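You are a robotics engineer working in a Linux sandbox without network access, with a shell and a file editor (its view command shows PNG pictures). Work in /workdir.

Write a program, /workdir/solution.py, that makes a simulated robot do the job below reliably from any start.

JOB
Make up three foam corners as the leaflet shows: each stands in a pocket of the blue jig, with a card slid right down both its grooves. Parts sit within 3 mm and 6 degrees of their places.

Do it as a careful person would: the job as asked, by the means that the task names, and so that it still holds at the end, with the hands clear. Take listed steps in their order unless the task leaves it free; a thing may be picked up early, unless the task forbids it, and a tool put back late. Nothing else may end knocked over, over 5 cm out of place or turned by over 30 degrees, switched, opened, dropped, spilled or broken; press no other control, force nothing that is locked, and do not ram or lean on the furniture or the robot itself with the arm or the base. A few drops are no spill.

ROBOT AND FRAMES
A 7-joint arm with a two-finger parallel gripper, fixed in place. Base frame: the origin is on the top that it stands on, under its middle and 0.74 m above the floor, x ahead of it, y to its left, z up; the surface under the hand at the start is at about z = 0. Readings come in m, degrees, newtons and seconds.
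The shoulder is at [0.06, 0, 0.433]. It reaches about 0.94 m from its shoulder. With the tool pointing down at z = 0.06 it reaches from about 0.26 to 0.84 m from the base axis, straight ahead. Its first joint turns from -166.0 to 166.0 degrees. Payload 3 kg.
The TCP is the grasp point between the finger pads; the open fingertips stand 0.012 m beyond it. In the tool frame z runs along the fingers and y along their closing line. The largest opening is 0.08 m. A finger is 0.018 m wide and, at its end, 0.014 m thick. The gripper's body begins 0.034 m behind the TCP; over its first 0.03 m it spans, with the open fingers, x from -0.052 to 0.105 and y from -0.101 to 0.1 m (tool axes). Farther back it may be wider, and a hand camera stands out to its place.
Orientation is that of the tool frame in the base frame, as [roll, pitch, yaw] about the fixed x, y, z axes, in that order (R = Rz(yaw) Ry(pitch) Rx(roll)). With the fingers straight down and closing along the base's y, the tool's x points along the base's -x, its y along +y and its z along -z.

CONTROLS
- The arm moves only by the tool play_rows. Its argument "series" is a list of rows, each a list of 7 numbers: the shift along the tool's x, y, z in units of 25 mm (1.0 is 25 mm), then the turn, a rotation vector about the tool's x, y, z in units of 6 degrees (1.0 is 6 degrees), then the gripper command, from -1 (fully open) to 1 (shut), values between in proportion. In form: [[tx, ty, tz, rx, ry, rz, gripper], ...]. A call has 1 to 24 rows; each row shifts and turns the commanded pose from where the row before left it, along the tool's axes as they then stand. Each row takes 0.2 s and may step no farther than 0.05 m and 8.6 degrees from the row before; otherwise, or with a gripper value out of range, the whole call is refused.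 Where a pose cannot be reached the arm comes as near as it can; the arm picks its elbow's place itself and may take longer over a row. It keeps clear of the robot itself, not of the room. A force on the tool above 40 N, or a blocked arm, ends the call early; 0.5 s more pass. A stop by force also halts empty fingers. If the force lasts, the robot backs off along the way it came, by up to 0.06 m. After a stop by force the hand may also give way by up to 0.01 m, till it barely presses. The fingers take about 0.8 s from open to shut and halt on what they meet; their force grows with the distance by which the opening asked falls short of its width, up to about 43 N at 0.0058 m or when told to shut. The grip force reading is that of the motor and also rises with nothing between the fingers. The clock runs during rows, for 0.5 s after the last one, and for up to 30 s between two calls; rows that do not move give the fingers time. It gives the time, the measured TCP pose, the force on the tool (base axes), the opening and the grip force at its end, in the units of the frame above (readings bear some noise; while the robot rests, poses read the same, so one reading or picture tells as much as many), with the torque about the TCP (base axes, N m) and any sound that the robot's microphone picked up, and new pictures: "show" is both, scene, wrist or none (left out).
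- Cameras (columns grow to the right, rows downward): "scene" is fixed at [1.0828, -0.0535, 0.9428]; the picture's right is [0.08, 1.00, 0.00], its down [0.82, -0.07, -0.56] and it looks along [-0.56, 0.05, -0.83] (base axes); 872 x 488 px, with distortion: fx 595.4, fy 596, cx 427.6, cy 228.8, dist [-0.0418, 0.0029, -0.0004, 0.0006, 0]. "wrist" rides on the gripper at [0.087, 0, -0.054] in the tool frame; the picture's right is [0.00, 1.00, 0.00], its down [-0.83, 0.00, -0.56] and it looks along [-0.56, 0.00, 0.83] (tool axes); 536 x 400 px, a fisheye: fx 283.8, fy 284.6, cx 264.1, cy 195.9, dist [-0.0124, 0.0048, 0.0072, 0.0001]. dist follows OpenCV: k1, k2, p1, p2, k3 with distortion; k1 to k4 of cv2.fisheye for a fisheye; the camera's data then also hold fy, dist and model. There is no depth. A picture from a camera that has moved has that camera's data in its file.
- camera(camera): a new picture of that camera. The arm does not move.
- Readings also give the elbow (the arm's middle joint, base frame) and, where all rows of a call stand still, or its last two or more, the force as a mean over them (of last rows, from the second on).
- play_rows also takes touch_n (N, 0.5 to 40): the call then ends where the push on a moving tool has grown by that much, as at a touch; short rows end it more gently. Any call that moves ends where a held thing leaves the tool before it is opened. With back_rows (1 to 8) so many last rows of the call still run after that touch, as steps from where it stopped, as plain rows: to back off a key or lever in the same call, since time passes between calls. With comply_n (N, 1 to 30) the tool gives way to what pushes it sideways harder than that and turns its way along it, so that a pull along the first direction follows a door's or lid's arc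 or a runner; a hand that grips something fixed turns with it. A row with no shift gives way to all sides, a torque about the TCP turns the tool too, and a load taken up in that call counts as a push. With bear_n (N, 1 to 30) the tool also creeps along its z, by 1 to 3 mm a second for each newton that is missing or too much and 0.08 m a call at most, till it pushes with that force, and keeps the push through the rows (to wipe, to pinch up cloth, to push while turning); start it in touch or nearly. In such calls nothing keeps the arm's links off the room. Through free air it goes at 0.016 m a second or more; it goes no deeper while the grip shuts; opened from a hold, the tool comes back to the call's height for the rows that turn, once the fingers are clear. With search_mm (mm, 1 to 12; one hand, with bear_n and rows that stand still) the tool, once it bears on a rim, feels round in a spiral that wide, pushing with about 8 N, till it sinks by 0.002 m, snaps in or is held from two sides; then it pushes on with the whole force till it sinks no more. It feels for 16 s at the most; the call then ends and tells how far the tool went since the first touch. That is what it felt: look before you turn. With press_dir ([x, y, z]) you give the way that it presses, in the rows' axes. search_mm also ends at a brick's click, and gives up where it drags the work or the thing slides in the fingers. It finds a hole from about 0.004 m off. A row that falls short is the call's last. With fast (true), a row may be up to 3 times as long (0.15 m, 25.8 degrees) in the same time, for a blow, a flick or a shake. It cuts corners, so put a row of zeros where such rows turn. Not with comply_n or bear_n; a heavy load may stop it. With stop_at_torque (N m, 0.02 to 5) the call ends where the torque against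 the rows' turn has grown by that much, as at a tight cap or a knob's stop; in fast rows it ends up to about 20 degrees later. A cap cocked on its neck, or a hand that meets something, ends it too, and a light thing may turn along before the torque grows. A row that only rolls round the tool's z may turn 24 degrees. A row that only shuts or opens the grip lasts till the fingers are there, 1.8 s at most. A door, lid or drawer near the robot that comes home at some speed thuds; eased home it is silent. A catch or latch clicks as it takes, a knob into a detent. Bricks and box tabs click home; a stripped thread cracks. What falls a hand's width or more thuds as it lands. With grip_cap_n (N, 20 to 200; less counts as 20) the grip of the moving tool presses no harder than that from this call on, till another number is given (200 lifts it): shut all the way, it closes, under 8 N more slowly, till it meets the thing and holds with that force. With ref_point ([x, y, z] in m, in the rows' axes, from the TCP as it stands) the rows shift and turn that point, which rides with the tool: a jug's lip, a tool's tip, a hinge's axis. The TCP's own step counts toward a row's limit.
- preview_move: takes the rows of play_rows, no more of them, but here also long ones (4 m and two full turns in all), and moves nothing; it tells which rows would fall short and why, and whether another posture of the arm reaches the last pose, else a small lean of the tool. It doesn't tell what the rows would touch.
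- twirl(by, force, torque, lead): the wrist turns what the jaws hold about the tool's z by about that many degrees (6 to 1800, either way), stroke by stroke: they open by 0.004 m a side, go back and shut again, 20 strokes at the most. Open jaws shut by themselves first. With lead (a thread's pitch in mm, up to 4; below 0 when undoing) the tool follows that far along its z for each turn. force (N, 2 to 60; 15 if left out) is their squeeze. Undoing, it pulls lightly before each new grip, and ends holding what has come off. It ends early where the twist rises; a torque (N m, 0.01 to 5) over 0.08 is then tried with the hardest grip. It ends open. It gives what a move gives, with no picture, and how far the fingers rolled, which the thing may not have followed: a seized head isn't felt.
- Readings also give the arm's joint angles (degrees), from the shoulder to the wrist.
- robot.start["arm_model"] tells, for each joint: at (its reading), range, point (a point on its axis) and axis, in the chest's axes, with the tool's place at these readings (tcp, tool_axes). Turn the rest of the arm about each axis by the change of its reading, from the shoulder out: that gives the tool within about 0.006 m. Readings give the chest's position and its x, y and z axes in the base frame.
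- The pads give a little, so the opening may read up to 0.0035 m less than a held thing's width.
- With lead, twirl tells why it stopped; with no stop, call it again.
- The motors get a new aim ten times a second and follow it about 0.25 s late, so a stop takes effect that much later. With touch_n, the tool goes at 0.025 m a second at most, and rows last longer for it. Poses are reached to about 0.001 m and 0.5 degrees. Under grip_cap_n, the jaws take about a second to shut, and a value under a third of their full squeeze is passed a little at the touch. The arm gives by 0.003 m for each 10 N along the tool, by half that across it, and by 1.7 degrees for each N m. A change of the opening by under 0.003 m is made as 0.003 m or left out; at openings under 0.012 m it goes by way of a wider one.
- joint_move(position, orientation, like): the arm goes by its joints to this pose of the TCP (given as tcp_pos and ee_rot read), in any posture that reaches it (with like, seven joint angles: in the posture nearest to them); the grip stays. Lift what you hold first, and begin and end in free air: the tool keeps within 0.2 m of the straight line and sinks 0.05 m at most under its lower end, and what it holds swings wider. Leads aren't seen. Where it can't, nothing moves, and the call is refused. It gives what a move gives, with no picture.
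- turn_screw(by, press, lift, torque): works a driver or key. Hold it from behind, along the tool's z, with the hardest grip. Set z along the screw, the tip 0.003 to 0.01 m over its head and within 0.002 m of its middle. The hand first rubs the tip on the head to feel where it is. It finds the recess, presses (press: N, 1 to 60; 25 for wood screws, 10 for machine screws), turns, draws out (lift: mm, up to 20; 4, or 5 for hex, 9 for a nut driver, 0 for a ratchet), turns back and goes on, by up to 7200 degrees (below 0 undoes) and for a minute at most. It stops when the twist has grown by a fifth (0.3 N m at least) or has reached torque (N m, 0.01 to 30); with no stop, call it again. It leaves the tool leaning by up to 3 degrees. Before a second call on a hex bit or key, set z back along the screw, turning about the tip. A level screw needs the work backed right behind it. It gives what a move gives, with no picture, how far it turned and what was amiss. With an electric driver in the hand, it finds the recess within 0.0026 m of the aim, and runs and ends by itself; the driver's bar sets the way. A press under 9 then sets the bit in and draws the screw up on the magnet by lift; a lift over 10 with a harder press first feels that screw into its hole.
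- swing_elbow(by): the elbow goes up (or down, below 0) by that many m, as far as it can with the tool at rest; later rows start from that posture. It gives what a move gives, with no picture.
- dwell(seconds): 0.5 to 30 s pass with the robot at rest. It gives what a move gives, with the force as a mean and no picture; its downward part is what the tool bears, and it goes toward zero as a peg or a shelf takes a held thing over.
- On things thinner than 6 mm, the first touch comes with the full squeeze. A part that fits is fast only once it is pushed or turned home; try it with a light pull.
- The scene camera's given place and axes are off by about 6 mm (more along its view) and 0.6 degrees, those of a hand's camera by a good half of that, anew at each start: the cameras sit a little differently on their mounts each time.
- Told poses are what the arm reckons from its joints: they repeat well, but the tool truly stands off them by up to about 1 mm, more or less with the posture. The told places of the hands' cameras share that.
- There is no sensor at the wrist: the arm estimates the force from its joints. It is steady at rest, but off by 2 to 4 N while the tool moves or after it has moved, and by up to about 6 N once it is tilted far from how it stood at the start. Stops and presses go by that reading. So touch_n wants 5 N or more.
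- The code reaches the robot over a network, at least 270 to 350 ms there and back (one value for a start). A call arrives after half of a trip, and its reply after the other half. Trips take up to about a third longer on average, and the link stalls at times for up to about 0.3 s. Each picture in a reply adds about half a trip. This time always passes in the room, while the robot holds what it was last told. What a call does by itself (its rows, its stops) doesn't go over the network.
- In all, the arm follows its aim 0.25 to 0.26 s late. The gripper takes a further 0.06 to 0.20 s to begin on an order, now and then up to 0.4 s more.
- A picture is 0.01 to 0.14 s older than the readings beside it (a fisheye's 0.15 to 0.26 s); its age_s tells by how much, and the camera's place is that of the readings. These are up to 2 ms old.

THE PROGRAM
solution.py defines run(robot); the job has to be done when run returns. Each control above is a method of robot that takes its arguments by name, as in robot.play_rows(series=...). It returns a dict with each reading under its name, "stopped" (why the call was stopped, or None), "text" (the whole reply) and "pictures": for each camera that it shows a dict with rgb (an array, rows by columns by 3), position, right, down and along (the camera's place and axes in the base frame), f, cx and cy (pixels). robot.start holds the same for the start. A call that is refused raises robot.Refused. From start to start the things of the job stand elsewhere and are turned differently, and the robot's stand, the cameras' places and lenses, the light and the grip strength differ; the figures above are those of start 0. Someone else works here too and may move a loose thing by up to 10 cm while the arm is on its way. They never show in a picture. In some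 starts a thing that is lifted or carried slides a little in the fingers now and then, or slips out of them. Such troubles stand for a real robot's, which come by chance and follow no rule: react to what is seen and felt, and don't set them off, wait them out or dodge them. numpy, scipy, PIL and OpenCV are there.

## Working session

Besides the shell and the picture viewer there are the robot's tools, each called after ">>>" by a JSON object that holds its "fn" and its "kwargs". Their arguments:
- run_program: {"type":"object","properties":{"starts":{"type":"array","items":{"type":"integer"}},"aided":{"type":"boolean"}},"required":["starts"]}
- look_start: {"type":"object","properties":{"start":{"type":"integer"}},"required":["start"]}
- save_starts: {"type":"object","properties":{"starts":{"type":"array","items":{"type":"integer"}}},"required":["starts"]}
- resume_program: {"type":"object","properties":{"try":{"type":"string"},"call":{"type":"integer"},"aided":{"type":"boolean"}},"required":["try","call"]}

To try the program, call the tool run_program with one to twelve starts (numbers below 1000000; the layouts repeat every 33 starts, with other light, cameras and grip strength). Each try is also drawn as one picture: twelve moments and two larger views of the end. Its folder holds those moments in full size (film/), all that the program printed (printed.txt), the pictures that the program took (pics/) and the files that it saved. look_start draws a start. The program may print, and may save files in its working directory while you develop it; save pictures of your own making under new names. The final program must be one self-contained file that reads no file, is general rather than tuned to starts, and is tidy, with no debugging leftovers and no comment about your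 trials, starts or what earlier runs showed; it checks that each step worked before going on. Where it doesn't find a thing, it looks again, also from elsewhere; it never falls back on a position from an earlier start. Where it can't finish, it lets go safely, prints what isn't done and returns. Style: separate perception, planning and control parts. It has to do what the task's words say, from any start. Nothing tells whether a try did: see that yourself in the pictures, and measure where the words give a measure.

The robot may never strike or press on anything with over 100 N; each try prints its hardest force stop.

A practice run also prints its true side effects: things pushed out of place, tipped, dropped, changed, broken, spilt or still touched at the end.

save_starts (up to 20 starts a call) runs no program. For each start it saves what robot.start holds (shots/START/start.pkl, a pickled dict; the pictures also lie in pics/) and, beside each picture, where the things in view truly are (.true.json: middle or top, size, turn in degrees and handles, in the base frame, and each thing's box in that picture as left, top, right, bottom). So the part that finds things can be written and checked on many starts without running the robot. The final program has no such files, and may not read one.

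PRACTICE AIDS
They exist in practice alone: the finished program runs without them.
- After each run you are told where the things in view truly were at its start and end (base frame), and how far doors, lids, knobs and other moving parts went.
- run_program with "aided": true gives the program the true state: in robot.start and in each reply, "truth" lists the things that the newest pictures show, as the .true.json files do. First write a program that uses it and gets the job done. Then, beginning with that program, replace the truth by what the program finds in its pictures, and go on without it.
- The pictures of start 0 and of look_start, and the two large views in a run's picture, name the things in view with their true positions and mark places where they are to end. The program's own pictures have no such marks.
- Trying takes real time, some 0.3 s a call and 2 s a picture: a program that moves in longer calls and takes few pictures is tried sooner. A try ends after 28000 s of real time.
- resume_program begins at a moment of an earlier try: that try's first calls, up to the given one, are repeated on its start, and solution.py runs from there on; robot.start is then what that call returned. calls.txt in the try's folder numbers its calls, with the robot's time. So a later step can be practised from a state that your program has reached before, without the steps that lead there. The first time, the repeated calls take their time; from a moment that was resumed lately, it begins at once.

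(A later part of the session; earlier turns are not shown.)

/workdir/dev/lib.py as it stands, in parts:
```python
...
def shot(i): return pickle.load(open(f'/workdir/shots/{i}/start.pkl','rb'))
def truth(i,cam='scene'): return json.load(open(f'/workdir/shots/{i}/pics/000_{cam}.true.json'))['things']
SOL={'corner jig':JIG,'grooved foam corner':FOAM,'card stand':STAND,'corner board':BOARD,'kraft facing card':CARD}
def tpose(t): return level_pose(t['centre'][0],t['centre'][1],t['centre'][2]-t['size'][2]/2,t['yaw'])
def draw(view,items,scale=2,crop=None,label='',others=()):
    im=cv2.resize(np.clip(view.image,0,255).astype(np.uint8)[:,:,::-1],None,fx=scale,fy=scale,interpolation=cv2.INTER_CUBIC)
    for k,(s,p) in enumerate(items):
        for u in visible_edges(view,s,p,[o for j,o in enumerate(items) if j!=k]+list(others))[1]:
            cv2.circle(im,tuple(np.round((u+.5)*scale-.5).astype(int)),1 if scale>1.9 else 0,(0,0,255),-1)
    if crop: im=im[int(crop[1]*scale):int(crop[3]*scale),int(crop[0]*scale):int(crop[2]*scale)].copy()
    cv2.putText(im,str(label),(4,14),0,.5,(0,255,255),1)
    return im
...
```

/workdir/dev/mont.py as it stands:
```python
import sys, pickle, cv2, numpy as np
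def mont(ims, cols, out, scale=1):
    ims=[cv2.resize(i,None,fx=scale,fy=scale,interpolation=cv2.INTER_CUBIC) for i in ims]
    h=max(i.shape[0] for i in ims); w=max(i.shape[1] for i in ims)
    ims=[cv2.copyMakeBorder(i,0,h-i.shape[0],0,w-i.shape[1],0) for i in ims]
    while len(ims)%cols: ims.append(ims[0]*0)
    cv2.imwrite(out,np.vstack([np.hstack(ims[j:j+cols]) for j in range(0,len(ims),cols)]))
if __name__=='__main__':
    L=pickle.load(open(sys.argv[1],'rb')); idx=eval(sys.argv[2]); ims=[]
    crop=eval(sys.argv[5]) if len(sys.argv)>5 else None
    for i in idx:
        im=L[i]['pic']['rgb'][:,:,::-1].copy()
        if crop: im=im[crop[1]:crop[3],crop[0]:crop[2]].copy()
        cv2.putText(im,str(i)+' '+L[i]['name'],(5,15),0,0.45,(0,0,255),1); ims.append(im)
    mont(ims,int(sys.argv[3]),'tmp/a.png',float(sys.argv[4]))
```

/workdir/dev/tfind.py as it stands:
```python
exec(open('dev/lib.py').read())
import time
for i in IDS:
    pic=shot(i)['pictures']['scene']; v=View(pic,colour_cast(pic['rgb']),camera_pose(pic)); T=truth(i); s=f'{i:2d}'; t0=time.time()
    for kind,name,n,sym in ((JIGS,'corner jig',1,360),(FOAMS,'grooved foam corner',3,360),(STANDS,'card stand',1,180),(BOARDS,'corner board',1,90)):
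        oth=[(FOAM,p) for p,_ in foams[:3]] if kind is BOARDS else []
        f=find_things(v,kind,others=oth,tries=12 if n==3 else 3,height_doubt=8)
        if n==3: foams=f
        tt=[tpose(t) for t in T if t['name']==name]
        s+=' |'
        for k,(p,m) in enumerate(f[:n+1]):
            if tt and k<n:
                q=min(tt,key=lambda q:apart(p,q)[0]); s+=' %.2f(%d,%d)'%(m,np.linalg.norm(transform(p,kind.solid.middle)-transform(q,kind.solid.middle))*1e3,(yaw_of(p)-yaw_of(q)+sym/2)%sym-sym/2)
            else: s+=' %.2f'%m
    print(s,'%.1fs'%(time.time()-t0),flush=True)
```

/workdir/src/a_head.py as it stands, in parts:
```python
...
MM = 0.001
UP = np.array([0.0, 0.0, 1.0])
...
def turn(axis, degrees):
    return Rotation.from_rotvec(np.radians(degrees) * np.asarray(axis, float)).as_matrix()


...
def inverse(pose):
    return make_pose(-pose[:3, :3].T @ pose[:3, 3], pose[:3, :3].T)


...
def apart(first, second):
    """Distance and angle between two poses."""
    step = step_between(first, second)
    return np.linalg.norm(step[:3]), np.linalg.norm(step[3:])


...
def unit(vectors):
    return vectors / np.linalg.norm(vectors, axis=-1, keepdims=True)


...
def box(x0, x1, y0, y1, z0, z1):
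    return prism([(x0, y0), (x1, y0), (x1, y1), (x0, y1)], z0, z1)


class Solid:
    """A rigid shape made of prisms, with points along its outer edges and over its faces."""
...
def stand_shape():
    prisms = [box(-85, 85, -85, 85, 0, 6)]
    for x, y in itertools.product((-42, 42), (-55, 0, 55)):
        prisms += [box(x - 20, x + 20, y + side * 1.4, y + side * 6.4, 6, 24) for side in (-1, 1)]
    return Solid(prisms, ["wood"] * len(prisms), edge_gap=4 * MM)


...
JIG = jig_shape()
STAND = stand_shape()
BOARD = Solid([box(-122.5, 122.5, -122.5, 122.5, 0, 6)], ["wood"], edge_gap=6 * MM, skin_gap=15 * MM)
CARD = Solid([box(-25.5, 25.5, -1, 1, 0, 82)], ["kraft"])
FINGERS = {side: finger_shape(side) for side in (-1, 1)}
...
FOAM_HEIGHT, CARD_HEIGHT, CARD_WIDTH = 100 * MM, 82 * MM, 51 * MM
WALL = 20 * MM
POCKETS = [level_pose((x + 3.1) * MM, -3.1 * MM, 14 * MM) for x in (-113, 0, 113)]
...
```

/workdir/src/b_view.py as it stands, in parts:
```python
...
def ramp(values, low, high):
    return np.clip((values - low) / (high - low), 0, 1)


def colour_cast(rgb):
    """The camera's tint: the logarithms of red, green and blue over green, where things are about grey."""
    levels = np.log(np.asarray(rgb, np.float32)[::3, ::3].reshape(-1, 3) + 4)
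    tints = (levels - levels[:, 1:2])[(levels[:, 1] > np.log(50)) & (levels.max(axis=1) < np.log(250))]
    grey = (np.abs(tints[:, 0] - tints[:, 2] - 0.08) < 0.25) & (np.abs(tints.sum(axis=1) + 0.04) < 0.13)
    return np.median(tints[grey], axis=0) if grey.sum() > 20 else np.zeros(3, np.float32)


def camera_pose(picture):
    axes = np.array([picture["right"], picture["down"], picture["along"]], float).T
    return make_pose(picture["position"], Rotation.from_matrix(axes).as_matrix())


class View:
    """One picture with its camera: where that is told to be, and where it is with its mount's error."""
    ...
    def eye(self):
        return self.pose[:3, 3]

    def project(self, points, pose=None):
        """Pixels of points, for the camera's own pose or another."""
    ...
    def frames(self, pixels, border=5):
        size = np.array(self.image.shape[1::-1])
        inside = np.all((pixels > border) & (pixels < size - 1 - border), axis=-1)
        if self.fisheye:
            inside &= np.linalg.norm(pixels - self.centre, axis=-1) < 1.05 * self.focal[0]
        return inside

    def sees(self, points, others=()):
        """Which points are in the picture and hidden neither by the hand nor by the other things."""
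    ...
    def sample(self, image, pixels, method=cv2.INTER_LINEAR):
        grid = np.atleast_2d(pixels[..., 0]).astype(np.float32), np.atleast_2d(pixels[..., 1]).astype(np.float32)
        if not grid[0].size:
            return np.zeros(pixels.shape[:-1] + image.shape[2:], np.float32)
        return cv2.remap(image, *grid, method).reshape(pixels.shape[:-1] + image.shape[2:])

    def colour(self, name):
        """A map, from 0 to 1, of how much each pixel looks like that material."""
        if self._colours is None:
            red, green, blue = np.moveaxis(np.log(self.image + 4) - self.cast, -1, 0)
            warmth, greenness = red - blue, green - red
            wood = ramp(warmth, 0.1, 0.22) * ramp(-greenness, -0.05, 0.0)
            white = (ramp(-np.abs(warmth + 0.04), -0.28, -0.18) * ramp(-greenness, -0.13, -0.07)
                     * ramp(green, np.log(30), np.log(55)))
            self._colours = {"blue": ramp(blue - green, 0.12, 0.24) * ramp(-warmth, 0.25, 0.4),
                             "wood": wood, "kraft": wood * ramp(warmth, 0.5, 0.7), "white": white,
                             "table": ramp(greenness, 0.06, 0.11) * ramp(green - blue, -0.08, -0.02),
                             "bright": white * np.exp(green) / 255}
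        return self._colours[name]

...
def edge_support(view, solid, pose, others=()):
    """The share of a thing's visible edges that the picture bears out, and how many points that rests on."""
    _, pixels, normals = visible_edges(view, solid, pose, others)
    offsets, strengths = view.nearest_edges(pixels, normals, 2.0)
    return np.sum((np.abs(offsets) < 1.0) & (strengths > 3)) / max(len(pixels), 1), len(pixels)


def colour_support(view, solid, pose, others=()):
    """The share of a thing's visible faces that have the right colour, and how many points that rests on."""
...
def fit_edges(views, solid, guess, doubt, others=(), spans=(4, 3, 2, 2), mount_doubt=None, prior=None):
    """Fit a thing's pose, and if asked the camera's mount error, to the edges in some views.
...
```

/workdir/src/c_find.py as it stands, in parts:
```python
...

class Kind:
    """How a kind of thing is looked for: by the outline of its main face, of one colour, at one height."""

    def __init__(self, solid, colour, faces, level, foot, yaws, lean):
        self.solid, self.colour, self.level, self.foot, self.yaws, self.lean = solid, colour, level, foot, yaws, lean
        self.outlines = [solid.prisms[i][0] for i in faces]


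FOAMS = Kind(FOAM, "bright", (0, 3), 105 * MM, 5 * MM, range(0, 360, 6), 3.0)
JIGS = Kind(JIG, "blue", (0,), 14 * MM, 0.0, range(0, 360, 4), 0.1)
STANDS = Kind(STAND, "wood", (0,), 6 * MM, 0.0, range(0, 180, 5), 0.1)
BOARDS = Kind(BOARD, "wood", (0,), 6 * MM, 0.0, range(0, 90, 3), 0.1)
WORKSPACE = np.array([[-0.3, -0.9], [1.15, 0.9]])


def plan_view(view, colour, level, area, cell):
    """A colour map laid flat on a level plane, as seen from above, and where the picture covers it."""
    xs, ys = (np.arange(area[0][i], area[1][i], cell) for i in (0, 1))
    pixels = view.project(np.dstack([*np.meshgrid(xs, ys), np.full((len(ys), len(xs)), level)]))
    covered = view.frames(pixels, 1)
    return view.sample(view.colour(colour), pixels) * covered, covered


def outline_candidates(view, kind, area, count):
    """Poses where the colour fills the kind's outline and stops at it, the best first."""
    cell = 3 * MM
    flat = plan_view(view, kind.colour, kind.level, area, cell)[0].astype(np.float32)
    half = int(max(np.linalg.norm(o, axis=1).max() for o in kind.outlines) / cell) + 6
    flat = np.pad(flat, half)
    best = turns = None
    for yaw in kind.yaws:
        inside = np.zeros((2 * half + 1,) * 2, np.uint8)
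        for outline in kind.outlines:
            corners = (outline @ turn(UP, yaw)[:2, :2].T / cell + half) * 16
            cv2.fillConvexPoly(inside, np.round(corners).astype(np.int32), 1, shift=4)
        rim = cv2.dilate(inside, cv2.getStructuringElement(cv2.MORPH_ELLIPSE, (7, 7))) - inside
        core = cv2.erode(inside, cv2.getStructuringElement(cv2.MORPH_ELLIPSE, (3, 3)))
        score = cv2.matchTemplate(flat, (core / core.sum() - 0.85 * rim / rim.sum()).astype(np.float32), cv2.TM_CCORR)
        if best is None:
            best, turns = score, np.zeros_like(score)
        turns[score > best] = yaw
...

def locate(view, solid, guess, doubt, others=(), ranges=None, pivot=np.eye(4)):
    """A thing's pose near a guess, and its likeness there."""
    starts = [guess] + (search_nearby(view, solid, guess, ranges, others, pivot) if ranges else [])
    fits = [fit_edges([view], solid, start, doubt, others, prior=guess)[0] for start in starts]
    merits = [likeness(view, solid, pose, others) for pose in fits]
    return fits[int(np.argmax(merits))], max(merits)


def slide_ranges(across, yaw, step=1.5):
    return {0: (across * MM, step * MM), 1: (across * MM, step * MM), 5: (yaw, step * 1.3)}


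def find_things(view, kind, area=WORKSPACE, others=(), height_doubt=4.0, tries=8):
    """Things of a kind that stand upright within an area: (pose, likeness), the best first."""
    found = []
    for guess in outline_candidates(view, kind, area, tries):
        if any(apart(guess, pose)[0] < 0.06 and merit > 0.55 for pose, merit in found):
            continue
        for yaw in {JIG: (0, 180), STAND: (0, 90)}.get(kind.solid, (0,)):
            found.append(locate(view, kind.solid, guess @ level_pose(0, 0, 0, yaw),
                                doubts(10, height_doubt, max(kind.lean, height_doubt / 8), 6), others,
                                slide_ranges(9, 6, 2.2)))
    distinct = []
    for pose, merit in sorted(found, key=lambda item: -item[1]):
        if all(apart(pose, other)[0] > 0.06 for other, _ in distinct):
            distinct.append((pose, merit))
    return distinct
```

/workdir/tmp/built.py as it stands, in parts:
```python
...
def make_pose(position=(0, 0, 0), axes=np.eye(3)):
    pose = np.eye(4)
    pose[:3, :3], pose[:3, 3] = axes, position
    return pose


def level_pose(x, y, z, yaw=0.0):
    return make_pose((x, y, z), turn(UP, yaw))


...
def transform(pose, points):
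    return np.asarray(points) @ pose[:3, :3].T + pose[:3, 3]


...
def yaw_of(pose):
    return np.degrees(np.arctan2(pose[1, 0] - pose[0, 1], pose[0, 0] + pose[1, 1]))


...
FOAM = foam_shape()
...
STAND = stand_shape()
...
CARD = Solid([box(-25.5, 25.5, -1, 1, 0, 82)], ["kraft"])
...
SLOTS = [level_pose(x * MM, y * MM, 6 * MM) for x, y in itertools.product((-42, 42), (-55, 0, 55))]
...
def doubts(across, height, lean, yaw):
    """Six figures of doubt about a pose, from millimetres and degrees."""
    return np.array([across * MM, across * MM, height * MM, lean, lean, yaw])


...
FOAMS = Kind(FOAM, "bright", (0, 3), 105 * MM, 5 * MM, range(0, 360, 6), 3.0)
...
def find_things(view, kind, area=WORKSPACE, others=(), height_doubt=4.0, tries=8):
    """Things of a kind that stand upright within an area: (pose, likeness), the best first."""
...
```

```bash
cd /workdir; cat > dev/t2.py <<'EOF'
exec(open('dev/lib.py').read())
ims=[]
for i in (10,7,22,31):
    pic=shot(i)['pictures']['scene']; v=View(pic,colour_cast(pic['rgb']),camera_pose(pic))
    f=find_things(v,FOAMS,tries=12,height_doubt=8)
    print(i,[(p[:3,3],round(m,2)) for p,m in f[:5]])
    ims.append(draw(v,[(FOAM,p) for p,m in f[:4]],1,(0,0,700,488),i))
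mont(ims,2,'tmp/a.png')
EOF
python3 dev/t2.py
```

```text
10 [(array([ 1.04, -0.06,  0.01]), np.float64(0.94)), (array([0.75, 0.27, 0.  ]), np.float64(0.93)), (array([0.62, 0.28, 0.01]), np.float64(0.9)), (array([0.67, 0.45, 0.  ]), np.float64(0.74)), (array([0.71, 0.5 , 0.01]), np.float64(0.27))]
7 [(array([0.74, 0.29, 0.  ]), np.float64(0.93)), (array([0.8 , 0.48, 0.  ]), np.float64(0.91)), (array([0.86, 0.29, 0.01]), np.float64(0.52)), (array([0.71, 0.18, 0.01]), np.float64(0.43)), (array([ 0.62, -0.06,  0.  ]), np.float64(0.41))]
22 [(array([0.79, 0.45, 0.  ]), np.float64(0.93)), (array([0.86, 0.34, 0.01]), np.float64(0.76)), (array([0.79, 0.39, 0.01]), np.float64(0.47)), (array([0.68, 0.13, 0.01]), np.float64(0.42)), (array([1.11, 0.47, 0.01]), np.float64(0.41))]
31 [(array([0.76, 0.42, 0.01]), np.float64(0.91)), (array([0.83, 0.21, 0.01]), np.float64(0.7)), (array([ 0.77, -0.15,  0.01]), np.float64(0.46)), (array([0.91, 0.43, 0.01]), np.float64(0.45)), (array([ 0.84,  0.45, -0.  ]), np.float64(0.36))]
```

View /workdir/tmp/a.png

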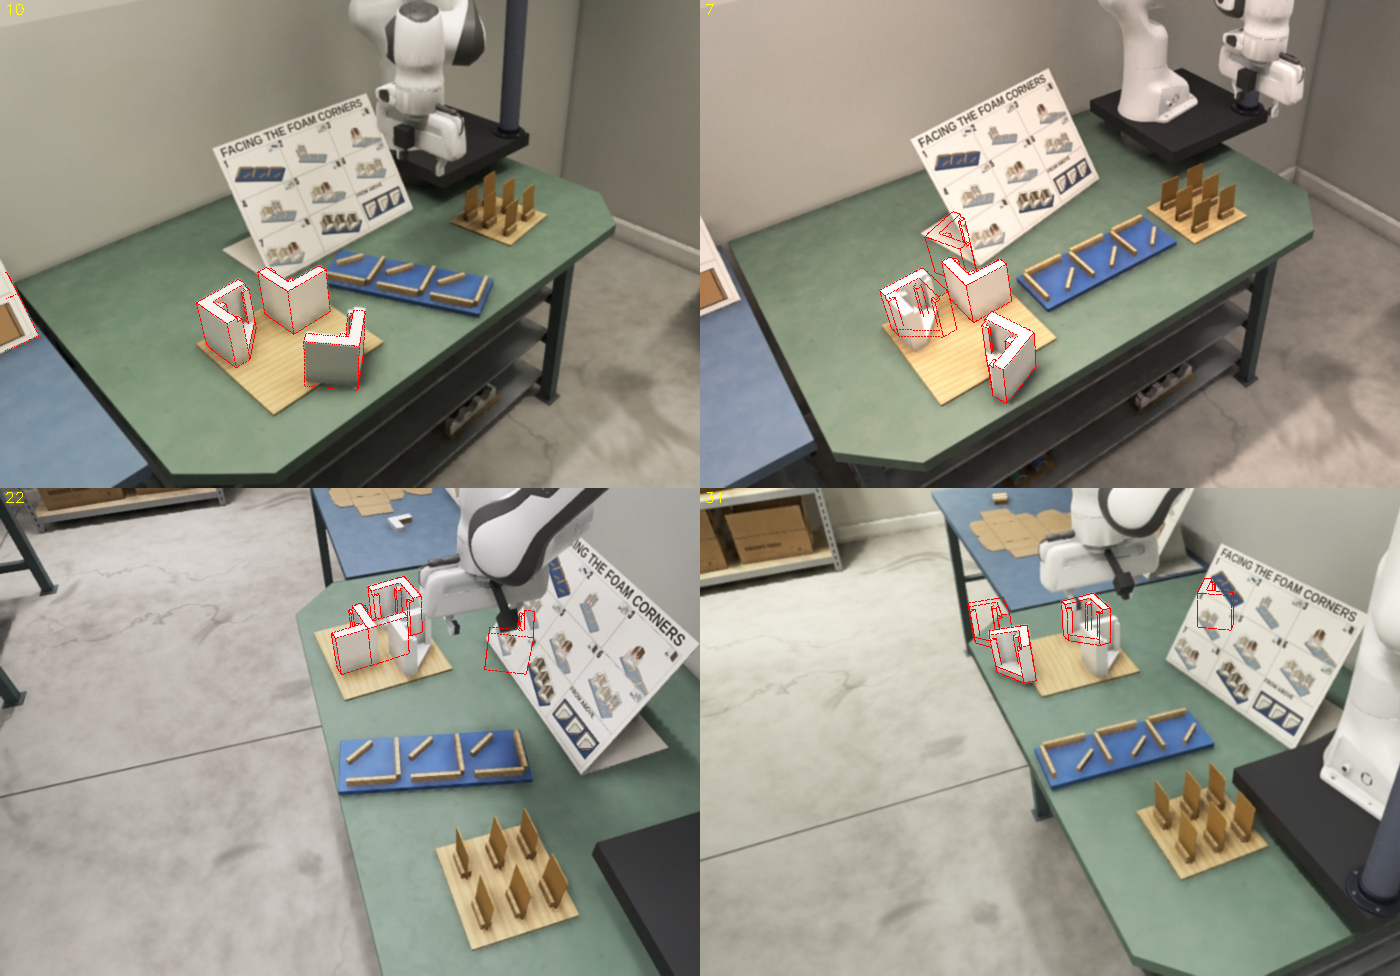

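```bash
cd /workdir; cat > dev/t3.py <<'EOF'
exec(open('dev/lib.py').read())
L=pickle.load(open('runs/005_start0/log.pkl','rb')); L1=pickle.load(open('runs/004_start0/log.pkl','rb'))
cal=pickle.load(open('tmp/geo.pkl','rb'))[0]; E=make_pose(cal[:3],Rotation.from_rotvec(cal[3:6]).as_matrix())
ims=[]
for i in (13,15,23,25):
    l=L[i]; pic=l['pic']; v=View(pic,np.zeros(3),camera_pose(pic),E); v.image=pic['rgb'].astype(np.float32)
    T=make_pose(l['p']+[.0011,.00045,0],l['R'])
    im=draw(v,[],4,(235,120,310,390),i)
    for P in ([.0255,0,.078],[.0255,0,-.004],[-.0255,0,-.004],[.009,0,-.004],[.009,0,.012]):
        u=(v.project(transform(T,P))+.5-[235,120])*4; cv2.line(im,(int(u[0])+20,int(u[1])),(int(u[0])+50,int(u[1])),(0,0,255),1)
    ims.append(im)
a=np.hstack(ims)
S=level_pose(.2915,.115,0,135); b=[]
for i in (6,8):
    pic=L1[i]['pic']; v=View(pic,np.zeros(3),camera_pose(pic),E); v.image=pic['rgb'].astype(np.float32)
    p,_=fit_edges([v],STAND,S,doubts(3,.5,.1,2),[(CARD,S@s) for s in SLOTS]); print(p[:3,3]*1e3,yaw_of(p))
    b.append(draw(v,[(STAND,p)]+[(CARD,p@s) for s in SLOTS],2.4,(130,40,400,265)))
b=np.vstack(b); cv2.imwrite('tmp/a.png',np.hstack([a,b[:1080]]))
EOF
python3 dev/t3.py
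```

```text
[293.05 116.    -0.39] 134.93364375670146
[291.52 114.21  -0.16] 134.94603840421217
```

View /workdir/tmp/a.png

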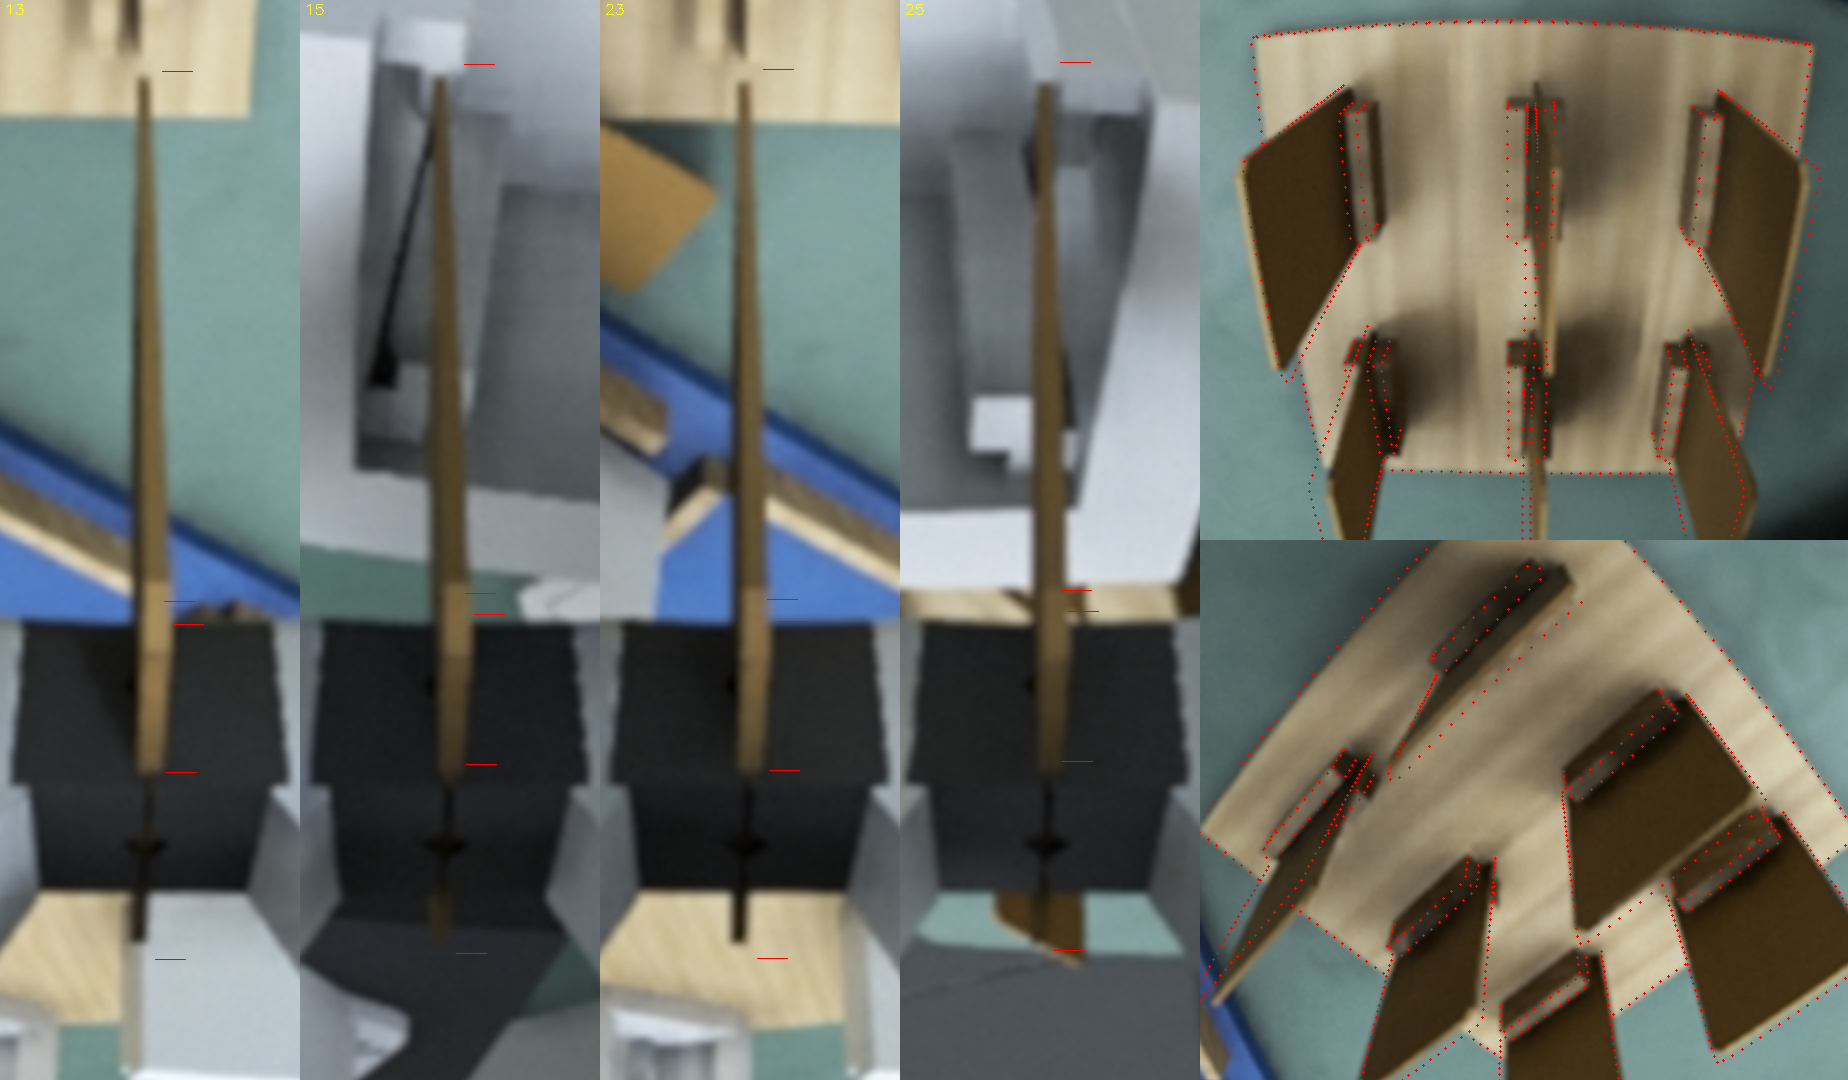

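```bash
cd /workdir; python3 - <<'EOF'
s=open('src/c_find.py').read()
a=s.index('class Kind:'); b=s.index('def locate(')
s=s[:a]+'''class Kind:
    """How a kind of thing is looked for: by the outline of its main face, of one colour, at one height."""

    def __init__(self, solid, colour, outline, level, foot, yaws, lean):
        self.solid, self.colour, self.outline = solid, colour, np.array(outline) * MM
        self.level, self.foot, self.yaws, self.lean = level * MM, foot * MM, yaws, lean


def rectangle(length, width):
    return [(-length / 2, -width / 2), (length / 2, -width / 2), (length / 2, width / 2), (-length / 2, width / 2)]


FOAMS = Kind(FOAM, "white", [(-45, -45), (-25, -45), (-25, 25), (45, 25), (45, 45), (-45, 45)],
             105, 5, range(0, 360, 6), 3.0)
JIGS = Kind(JIG, "blue", rectangle(345, 120), 14, 0, range(0, 180, 3), 0.1)
STANDS = Kind(STAND, "wood", rectangle(170, 170), 6, 0, range(0, 90, 4), 0.1)
WORKSPACE = np.array([[-0.25, -0.85], [1.1, 0.85]])


def plan_pixels(view, level, area, cell):
    """The pixels of a grid on a level plane, and which of them the picture covers."""
    xs, ys = (np.arange(area[0][i], area[1][i], cell) for i in (0, 1))
    pixels = view.project(np.dstack([*np.meshgrid(xs, ys), np.full((len(ys), len(xs)), level)]))
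    return pixels, view.frames(pixels, 2)


def outline_candidates(view, kind, area, count):
    """Poses where the kind's colour fills its outline and an edge runs round it, the best first."""
    cell = 3 * MM
    half = int(np.linalg.norm(kind.outline, axis=1).max() / cell) + 6
    pixels, covered = plan_pixels(view, kind.level, area, cell)
    colour = np.pad(view.sample(view.colour(kind.colour), pixels) * covered, half).astype(np.float32)
    flat = view.sample(view.image, pixels)
    dx, dy = (np.pad(cv2.Sobel(flat, cv2.CV_32F, *order, scale=1 / 8) * covered[..., None],
                     ((half, half), (half, half), (0, 0))) for order in ((1, 0), (0, 1)))
    xx, xy, yy = (dx * dx).sum(axis=2), (dx * dy).sum(axis=2), (dy * dy).sum(axis=2)
    best, turns = np.zeros(covered.shape, np.float32), np.zeros(covered.shape)

    def mean_under(image, mask):
        return cv2.matchTemplate(image, (mask / mask.sum()).astype(np.float32), cv2.TM_CCORR)

    for yaw in kind.yaws:
        corners = np.round((kind.outline @ turn(UP, yaw)[:2, :2].T / cell + half) * 16).astype(np.int32)
        inside, *lines = np.zeros((3, 2 * half + 1, 2 * half + 1), np.uint8)
        cv2.fillPoly(inside, [corners], 1, shift=4)
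        for i, (a, b) in enumerate(zip(corners, np.roll(corners, -1, axis=0))):
            cv2.line(lines[i % 2], a.tolist(), b.tolist(), 1, shift=4)
        c, s = float(np.cos(np.radians(yaw))), float(np.sin(np.radians(yaw)))
        slopes = [np.sqrt(np.abs(a * a * xx + 2 * a * b * xy + b * b * yy)) for a, b in ((-s, c), (c, s))]
        edges = 0
        for line, across, along in zip(lines, slopes, slopes[::-1]):
            strength = np.maximum(across - 1.2 * along - 1, 0)
            edges = edges + mean_under(cv2.GaussianBlur(strength / (strength + 5), (0, 0), 0.8), line) / 2
        filled = mean_under(colour, cv2.erode(inside, np.ones((3, 3), np.uint8)))
        if kind.solid is not FOAM:
            edges = edges + 0.4 * (filled - mean_under(colour, cv2.dilate(inside, np.ones((9, 9), np.uint8)) - inside))
        score = edges * ramp(filled, 0.1, 0.7)
        turns[score > best] = yaw
        best = np.maximum(best, score)
    found = []
    while len(found) < count and best.max() > 0.1:
        row, column = np.unravel_index(best.argmax(), best.shape)
        found.append(level_pose(area[0][0] + column * cell, area[0][1] + row * cell, kind.foot, turns[row, column]))
        cv2.circle(best, (int(column), int(row)), 8, 0, -1)
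    return found


def likeness(view, solid, pose, others=()):
    """From 0 to 1: how well the picture shows that thing at that pose."""
    edges, count = edge_support(view, solid, pose, others)
    colours = colour_support(view, solid, pose, others)[0]
    return edges * ramp(colours, 0.3, 0.7) * ramp(count, 15, 60)


def stands_on_table(view, solid, pose):
    """Whether table or board shows round a thing's foot."""
    radius = np.abs(solid.corners[:, :2]).max(axis=0) * 1.15 + 20 * MM
    angles = np.radians(np.arange(0, 360, 10))
    ring = np.clip(np.c_[np.cos(angles), np.sin(angles)] * 1.3, -1, 1) * radius
    points = transform(pose, np.c_[ring, np.zeros(len(ring))])
    pixels = view.project(points[view.sees(points, [(solid, pose)])])
    return np.sum(view.sample(view.colour("table") + view.colour("wood"), pixels)) > max(0.25 * len(pixels), 3)


'''+s[b:]
a=s.index('def find_things(')
s=s[:a]+'''def cards_in(stand, slots=range(len(SLOTS))):
    return [(CARD, stand @ SLOTS[i]) for i in slots]


def find_things(view, kind, area=WORKSPACE, others=(), height_doubt=2.0, tries=6):
    """Things of a kind that stand upright within an area: (pose, likeness), the best first."""
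    found = []
    for candidate in outline_candidates(view, kind, area, tries):
        if any(apart(candidate, pose)[0] < 0.06 and merit > 0.7 for pose, merit in found):
            continue
        for yaw in {JIG: (0, 180), STAND: (0, 90)}.get(kind.solid, (0,)):
            guess = candidate @ level_pose(0, 0, 0, yaw)
            if stands_on_table(view, kind.solid, guess):
                found.append(locate(view, kind.solid, guess,
                                    doubts(10, height_doubt, max(kind.lean, height_doubt / 8), 6),
                                    list(others) + (cards_in(guess) if kind.solid is STAND else []),
                                    slide_ranges(9, 6, 2.2)))
    distinct = []
    for pose, merit in sorted(found, key=lambda item: -item[1]):
        if all(apart(pose, other)[0] > 0.06 for other, _ in distinct):
            distinct.append((pose, merit))
    return distinct


def card_tip(view, card):
    """Where the low corner of a card in the fingers shows, seen edge on, as a pixel; None if no card shows."""
    tip, top = view.project(transform(card, [[CARD_WIDTH / 2, 0, CHAMFER], [CARD_WIDTH / 2, 0, CARD_HEIGHT]]))
    way = unit(top - tip)
    along, across = np.arange(-45, np.linalg.norm(top - tip), 0.5), np.arange(-14, 14.1, 0.5)
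    pixels = tip + along[:, None, None] * way + across[None, :, None] * way[::-1] * [1, -1]
    patch = view.sample(view.image, pixels) / np.exp(view.cast)
    brown = patch[..., 0] - patch[..., 2]
    ridge = brown - np.maximum(np.maximum(np.roll(brown, 13, axis=1), np.roll(brown, -13, axis=1)), 0)
    column = np.maximum(ridge[along > 30], 0).mean(axis=0).argmax()
    if not 8 <= column < len(across) - 8:
        return None
    strength = ridge[:, column - 4:column + 5].max(axis=1)
    present = strength > 9
    fit = np.cumsum(~present) - np.cumsum(present)
    end = int(fit.argmax())
    if present[end:].mean() < 0.6 or end > len(along) - 60 or end < 8:
        return None
    level = np.median(strength[end + 6:end + 24])
    rising = np.clip(strength[end - 8:end + 8] / level, 0, 1)
    row = along[end + 7] + 0.25 - 0.5 * rising.sum()
    weights = np.maximum(ridge[end + 4:end + 40, column - 8:column + 9], 0).sum(axis=0)
    side = np.sum(weights * across[column - 8:column + 9]) / weights.sum()
    return tip + row * way + side * way[::-1] * [1, -1]


def fit_held_card(view, card):
    """A held card's pose, shifted sideways so that its low corner lies where the picture shows it."""
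    pixel = card_tip(view, card)
    if pixel is None:
        return None
    corner = np.array([CARD_WIDTH / 2, 0, CHAMFER])
    for _ in range(3):
        base, *moved = view.project(transform(card, corner + np.vstack([np.zeros(3), np.eye(3)[:2] * MM])))
        card = card @ make_pose([*np.linalg.solve((moved - base).T, pixel - base) * MM, 0])
    return card


class Eyes:
    """Takes pictures and knows how the hand's camera sits."""

    def __init__(self, arm, start):
        wrist, scene = start["pictures"]["wrist"], start["pictures"]["scene"]
        self.arm = arm
        self.mount, self.mount_error = inverse(arm.tool) @ camera_pose(wrist), np.eye(4)
        rows, columns = wrist["rgb"].shape[:2]
        self.wrist_cast = colour_cast(wrist["rgb"][int(0.92 * rows):, columns // 3:2 * columns // 3])
        self.scene_cast = colour_cast(scene["rgb"])

    def wrist(self):
        picture = self.arm.picture("wrist")
        tool = make_pose(self.arm.tool[:3, 3], camera_pose(picture)[:3, :3] @ self.mount[:3, :3].T)
        return View(picture, self.wrist_cast, tool @ self.mount, self.mount_error, tool, self.arm.opening)

    def scene(self):
        picture = self.arm.picture("scene")
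        return View(picture, self.scene_cast, camera_pose(picture), tool=self.arm.tool, opening=self.arm.opening)

    def calibrate(self, views, jig):
        """Fit the mount's error and the jig's pose to views from several sides; gives the jig's pose."""
        jig, self.mount_error = fit_edges(views, JIG, jig, doubts(10, 0.5, 0.1, 3), spans=(5, 4, 3, 2, 2),
                                          mount_doubt=np.array([5 * MM, 5 * MM, 9 * MM, 0.5, 0.5, 0.5]))
        for view in views:
            view.pose = view.told @ self.mount_error
        return jig

'''
open('src/c_find.py','w').write(s)
s=open('src/b_view.py').read()
s=s.replace(''',
                             "bright": white * np.exp(green) / 255}''','}')
open('src/b_view.py','w').write(s)
s=open('src/a_head.py').read()
s=s.replace('WALL = 20 * MM','WALL, CHAMFER = 20 * MM, 3.5 * MM').replace('BOARD = Solid([box(-122.5, 122.5, -122.5, 122.5, 0, 6)], ["wood"], edge_gap=6 * MM, skin_gap=15 * MM)\n','')
s=s.replace("box(x - 20, x + 20, y + side * 1.4, y + side * 6.4, 6, 24)","box(x - 19, x + 19, y + side * 1.4, y + side * 6.4, 6, 24)")
open('src/a_head.py','w').write(s)
s=open('dev/lib.py').read(); s=s.replace("'corner board':BOARD,",""); open('dev/lib.py','w').write(s)
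s=open('dev/tfind.py').read()
s=s.replace("v=View(pic,colour_cast(pic['rgb']),camera_pose(pic))","v=View(pic,colour_cast(pic['rgb']),camera_pose(pic))").replace(",(BOARDS,'corner board',1,90)","").replace("oth=[(FOAM,p) for p,_ in foams[:3]] if kind is BOARDS else []","oth=[]").replace("tries=12 if n==3 else 3","tries=20 if n==3 else 5")
open('dev/tfind.py','w').write(s)
EOF
python3 dev/tfind.py
```

```text
 0 | 0.96(10,0) | 0.99(6,0) 0.94(5,0) 0.87(5,0) 0.65 | 0.76(12,0) 0.69 4.0s
 1 | 0.96(14,0) | 0.94(12,0) 0.92(12,0) 0.83(13,0) 0.57 | 0.85(15,-89) 0.65 3.8s
 2 | 0.91(18,0) | 0.96(14,0) 0.93(13,0) 0.92(13,0) 0.43 | 0.84(23,0) 0.70 3.9s
 4 | 0.97(20,0) | 0.94(8,0) 0.90(10,0) 0.88(8,-1) 0.58 | 0.79 0.67 3.6s
 5 | 0.97(12,0) | 0.91(9,0) 0.83(8,0) 0.82(7,0) 0.56 | 0.76 0.67 3.6s
 6 | 0.88(17,0) 0.25 | 0.96(20,0) 0.90(19,0) 0.83(23,0) 0.66 | 0.80 0.74 3.9s
 7 | 0.89(13,0) | 0.97(11,0) 0.93(12,0) 0.91(12,0) 0.53 | 0.86(21,0) 0.67 3.8s
 8 | 0.86(7,0) | 0.96(5,-1) 0.95(6,0) 0.92(5,0) 0.43 | 0.86(10,0) 0.38 3.1s
 9 | 0.87(8,0) | 0.93(8,0) 0.87(6,0) 0.74(26,0) 0.49 | 0.83(13,0) 0.70 3.7s
10 | 0.86(11,0) 0.12 | 0.93(11,0) 0.91(11,0) 0.74(9,0) 0.42 | 0.85(11,0) 0.53 3.7s
11 | 0.96(4,0) | 0.97(10,-1) 0.96(5,-1) 0.61(61,-95) 0.55 | 0.92(5,0) 3.1s
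12 | 0.97(5,0) | 0.98(5,0) 0.94(5,-1) 0.92(6,0) 0.68 | 0.82 0.49 3.7s
13 | 0.97(14,0) | 0.93(10,0) 0.88(12,0) 0.85(11,0) 0.47 | 0.77(18,0) 0.59 3.6s
14 | 0.91(19,0) | 0.94(19,0) 0.91(19,0) 0.85(20,0) 0.62 | 0.74(21,0) 0.62 3.6s
15 | 0.93(15,0) | 0.95(15,0) 0.94(13,0) 0.78(7,0) 0.62 | 0.91(12,-89) 0.74 3.4s
16 | 0.86(14,0) | 0.97(12,0) 0.97(12,0) 0.93(11,0) 0.30 | 0.93(20,0) 0.68 3.3s
17 | 0.93(16,0) | 0.92(13,0) 0.91(13,0) 0.89(12,0) 0.40 | 0.84(24,0) 0.62 3.8s
18 | 0.91(7,0) | 0.94(8,0) 0.94(8,0) 0.81(8,0) 0.53 | 0.80(7,0) 3.2s
19 | 0.96(6,0) | 0.91(14,0) 0.90(7,0) 0.66(431,90) 0.64 | 0.88 0.65 3.4s
20 | 0.90(9,0) | 0.94(6,0) 0.93(5,0) 0.92(4,0) 0.36 | 0.78(13,0) 0.71 3.0s
21 | 0.94(24,0) 0.10 | 0.87(20,0) 0.83(21,-1) 0.77(20,-1) 0.66 | 0.85(30,0) 0.67 3.9s
22 | 0.89(12,0) | 0.92(16,0) 0.91(15,0) 0.63(421,83) 0.63 | 0.77(19,0) 3.8s
23 | 0.95(7,0) 0.18 | 0.92(5,0) 0.91(6,0) 0.83(8,0) 0.57 | 0.88 0.72 3.8s
24 | 0.96(13,0) | 0.93(11,0) 0.92(13,0) 0.91(14,0) 0.54 | 0.85(18,0) 0.61 3.5s
25 | 0.88(10,0) 0.42 | 0.97(12,0) 0.91(14,0) 0.73(21,0) 0.51 | 0.72(9,0) 0.64 3.5s
26 | 0.82(8,0) | 0.93(11,1) 0.91(9,0) 0.85(8,0) 0.47 | 0.84(13,-89) 0.40 3.0s
27 | 0.84(5,0) | 0.95(6,0) 0.95(6,0) 0.74(58,175) 0.61 | 0.93 0.73 3.6s
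28 | 0.92(3,0) | 0.98(3,0) 0.92(3,0) 0.92(2,0) 0.64 | 0.85(8,0) 0.61 3.5s
29 | 0.84(8,0) 0.53 | 0.93(7,0) 0.92(7,0) 0.81(8,0) 0.60 | 0.80 3.4s
30 | 0.86(11,0) 0.56 | 0.96(15,0) 0.96(13,0) 0.79(19,0) 0.51 | 0.82(12,0) 0.45 3.6s
31 | 0.91(13,0) | 0.95(15,0) 0.92(18,0) 0.70(26,1) 0.60 | 0.70(7,0) 0.62 3.4s
32 | 0.94(13,0) | 0.99(11,1) 0.93(11,0) 0.79(13,0) 0.64 | 0.79(16,0) 0.51 3.5s
36 | 0.89(7,0) | 0.92(7,0) 0.90(7,0) 0.87(6,0) 0.52 | 0.86(12,0) 0.65 3.5s
```

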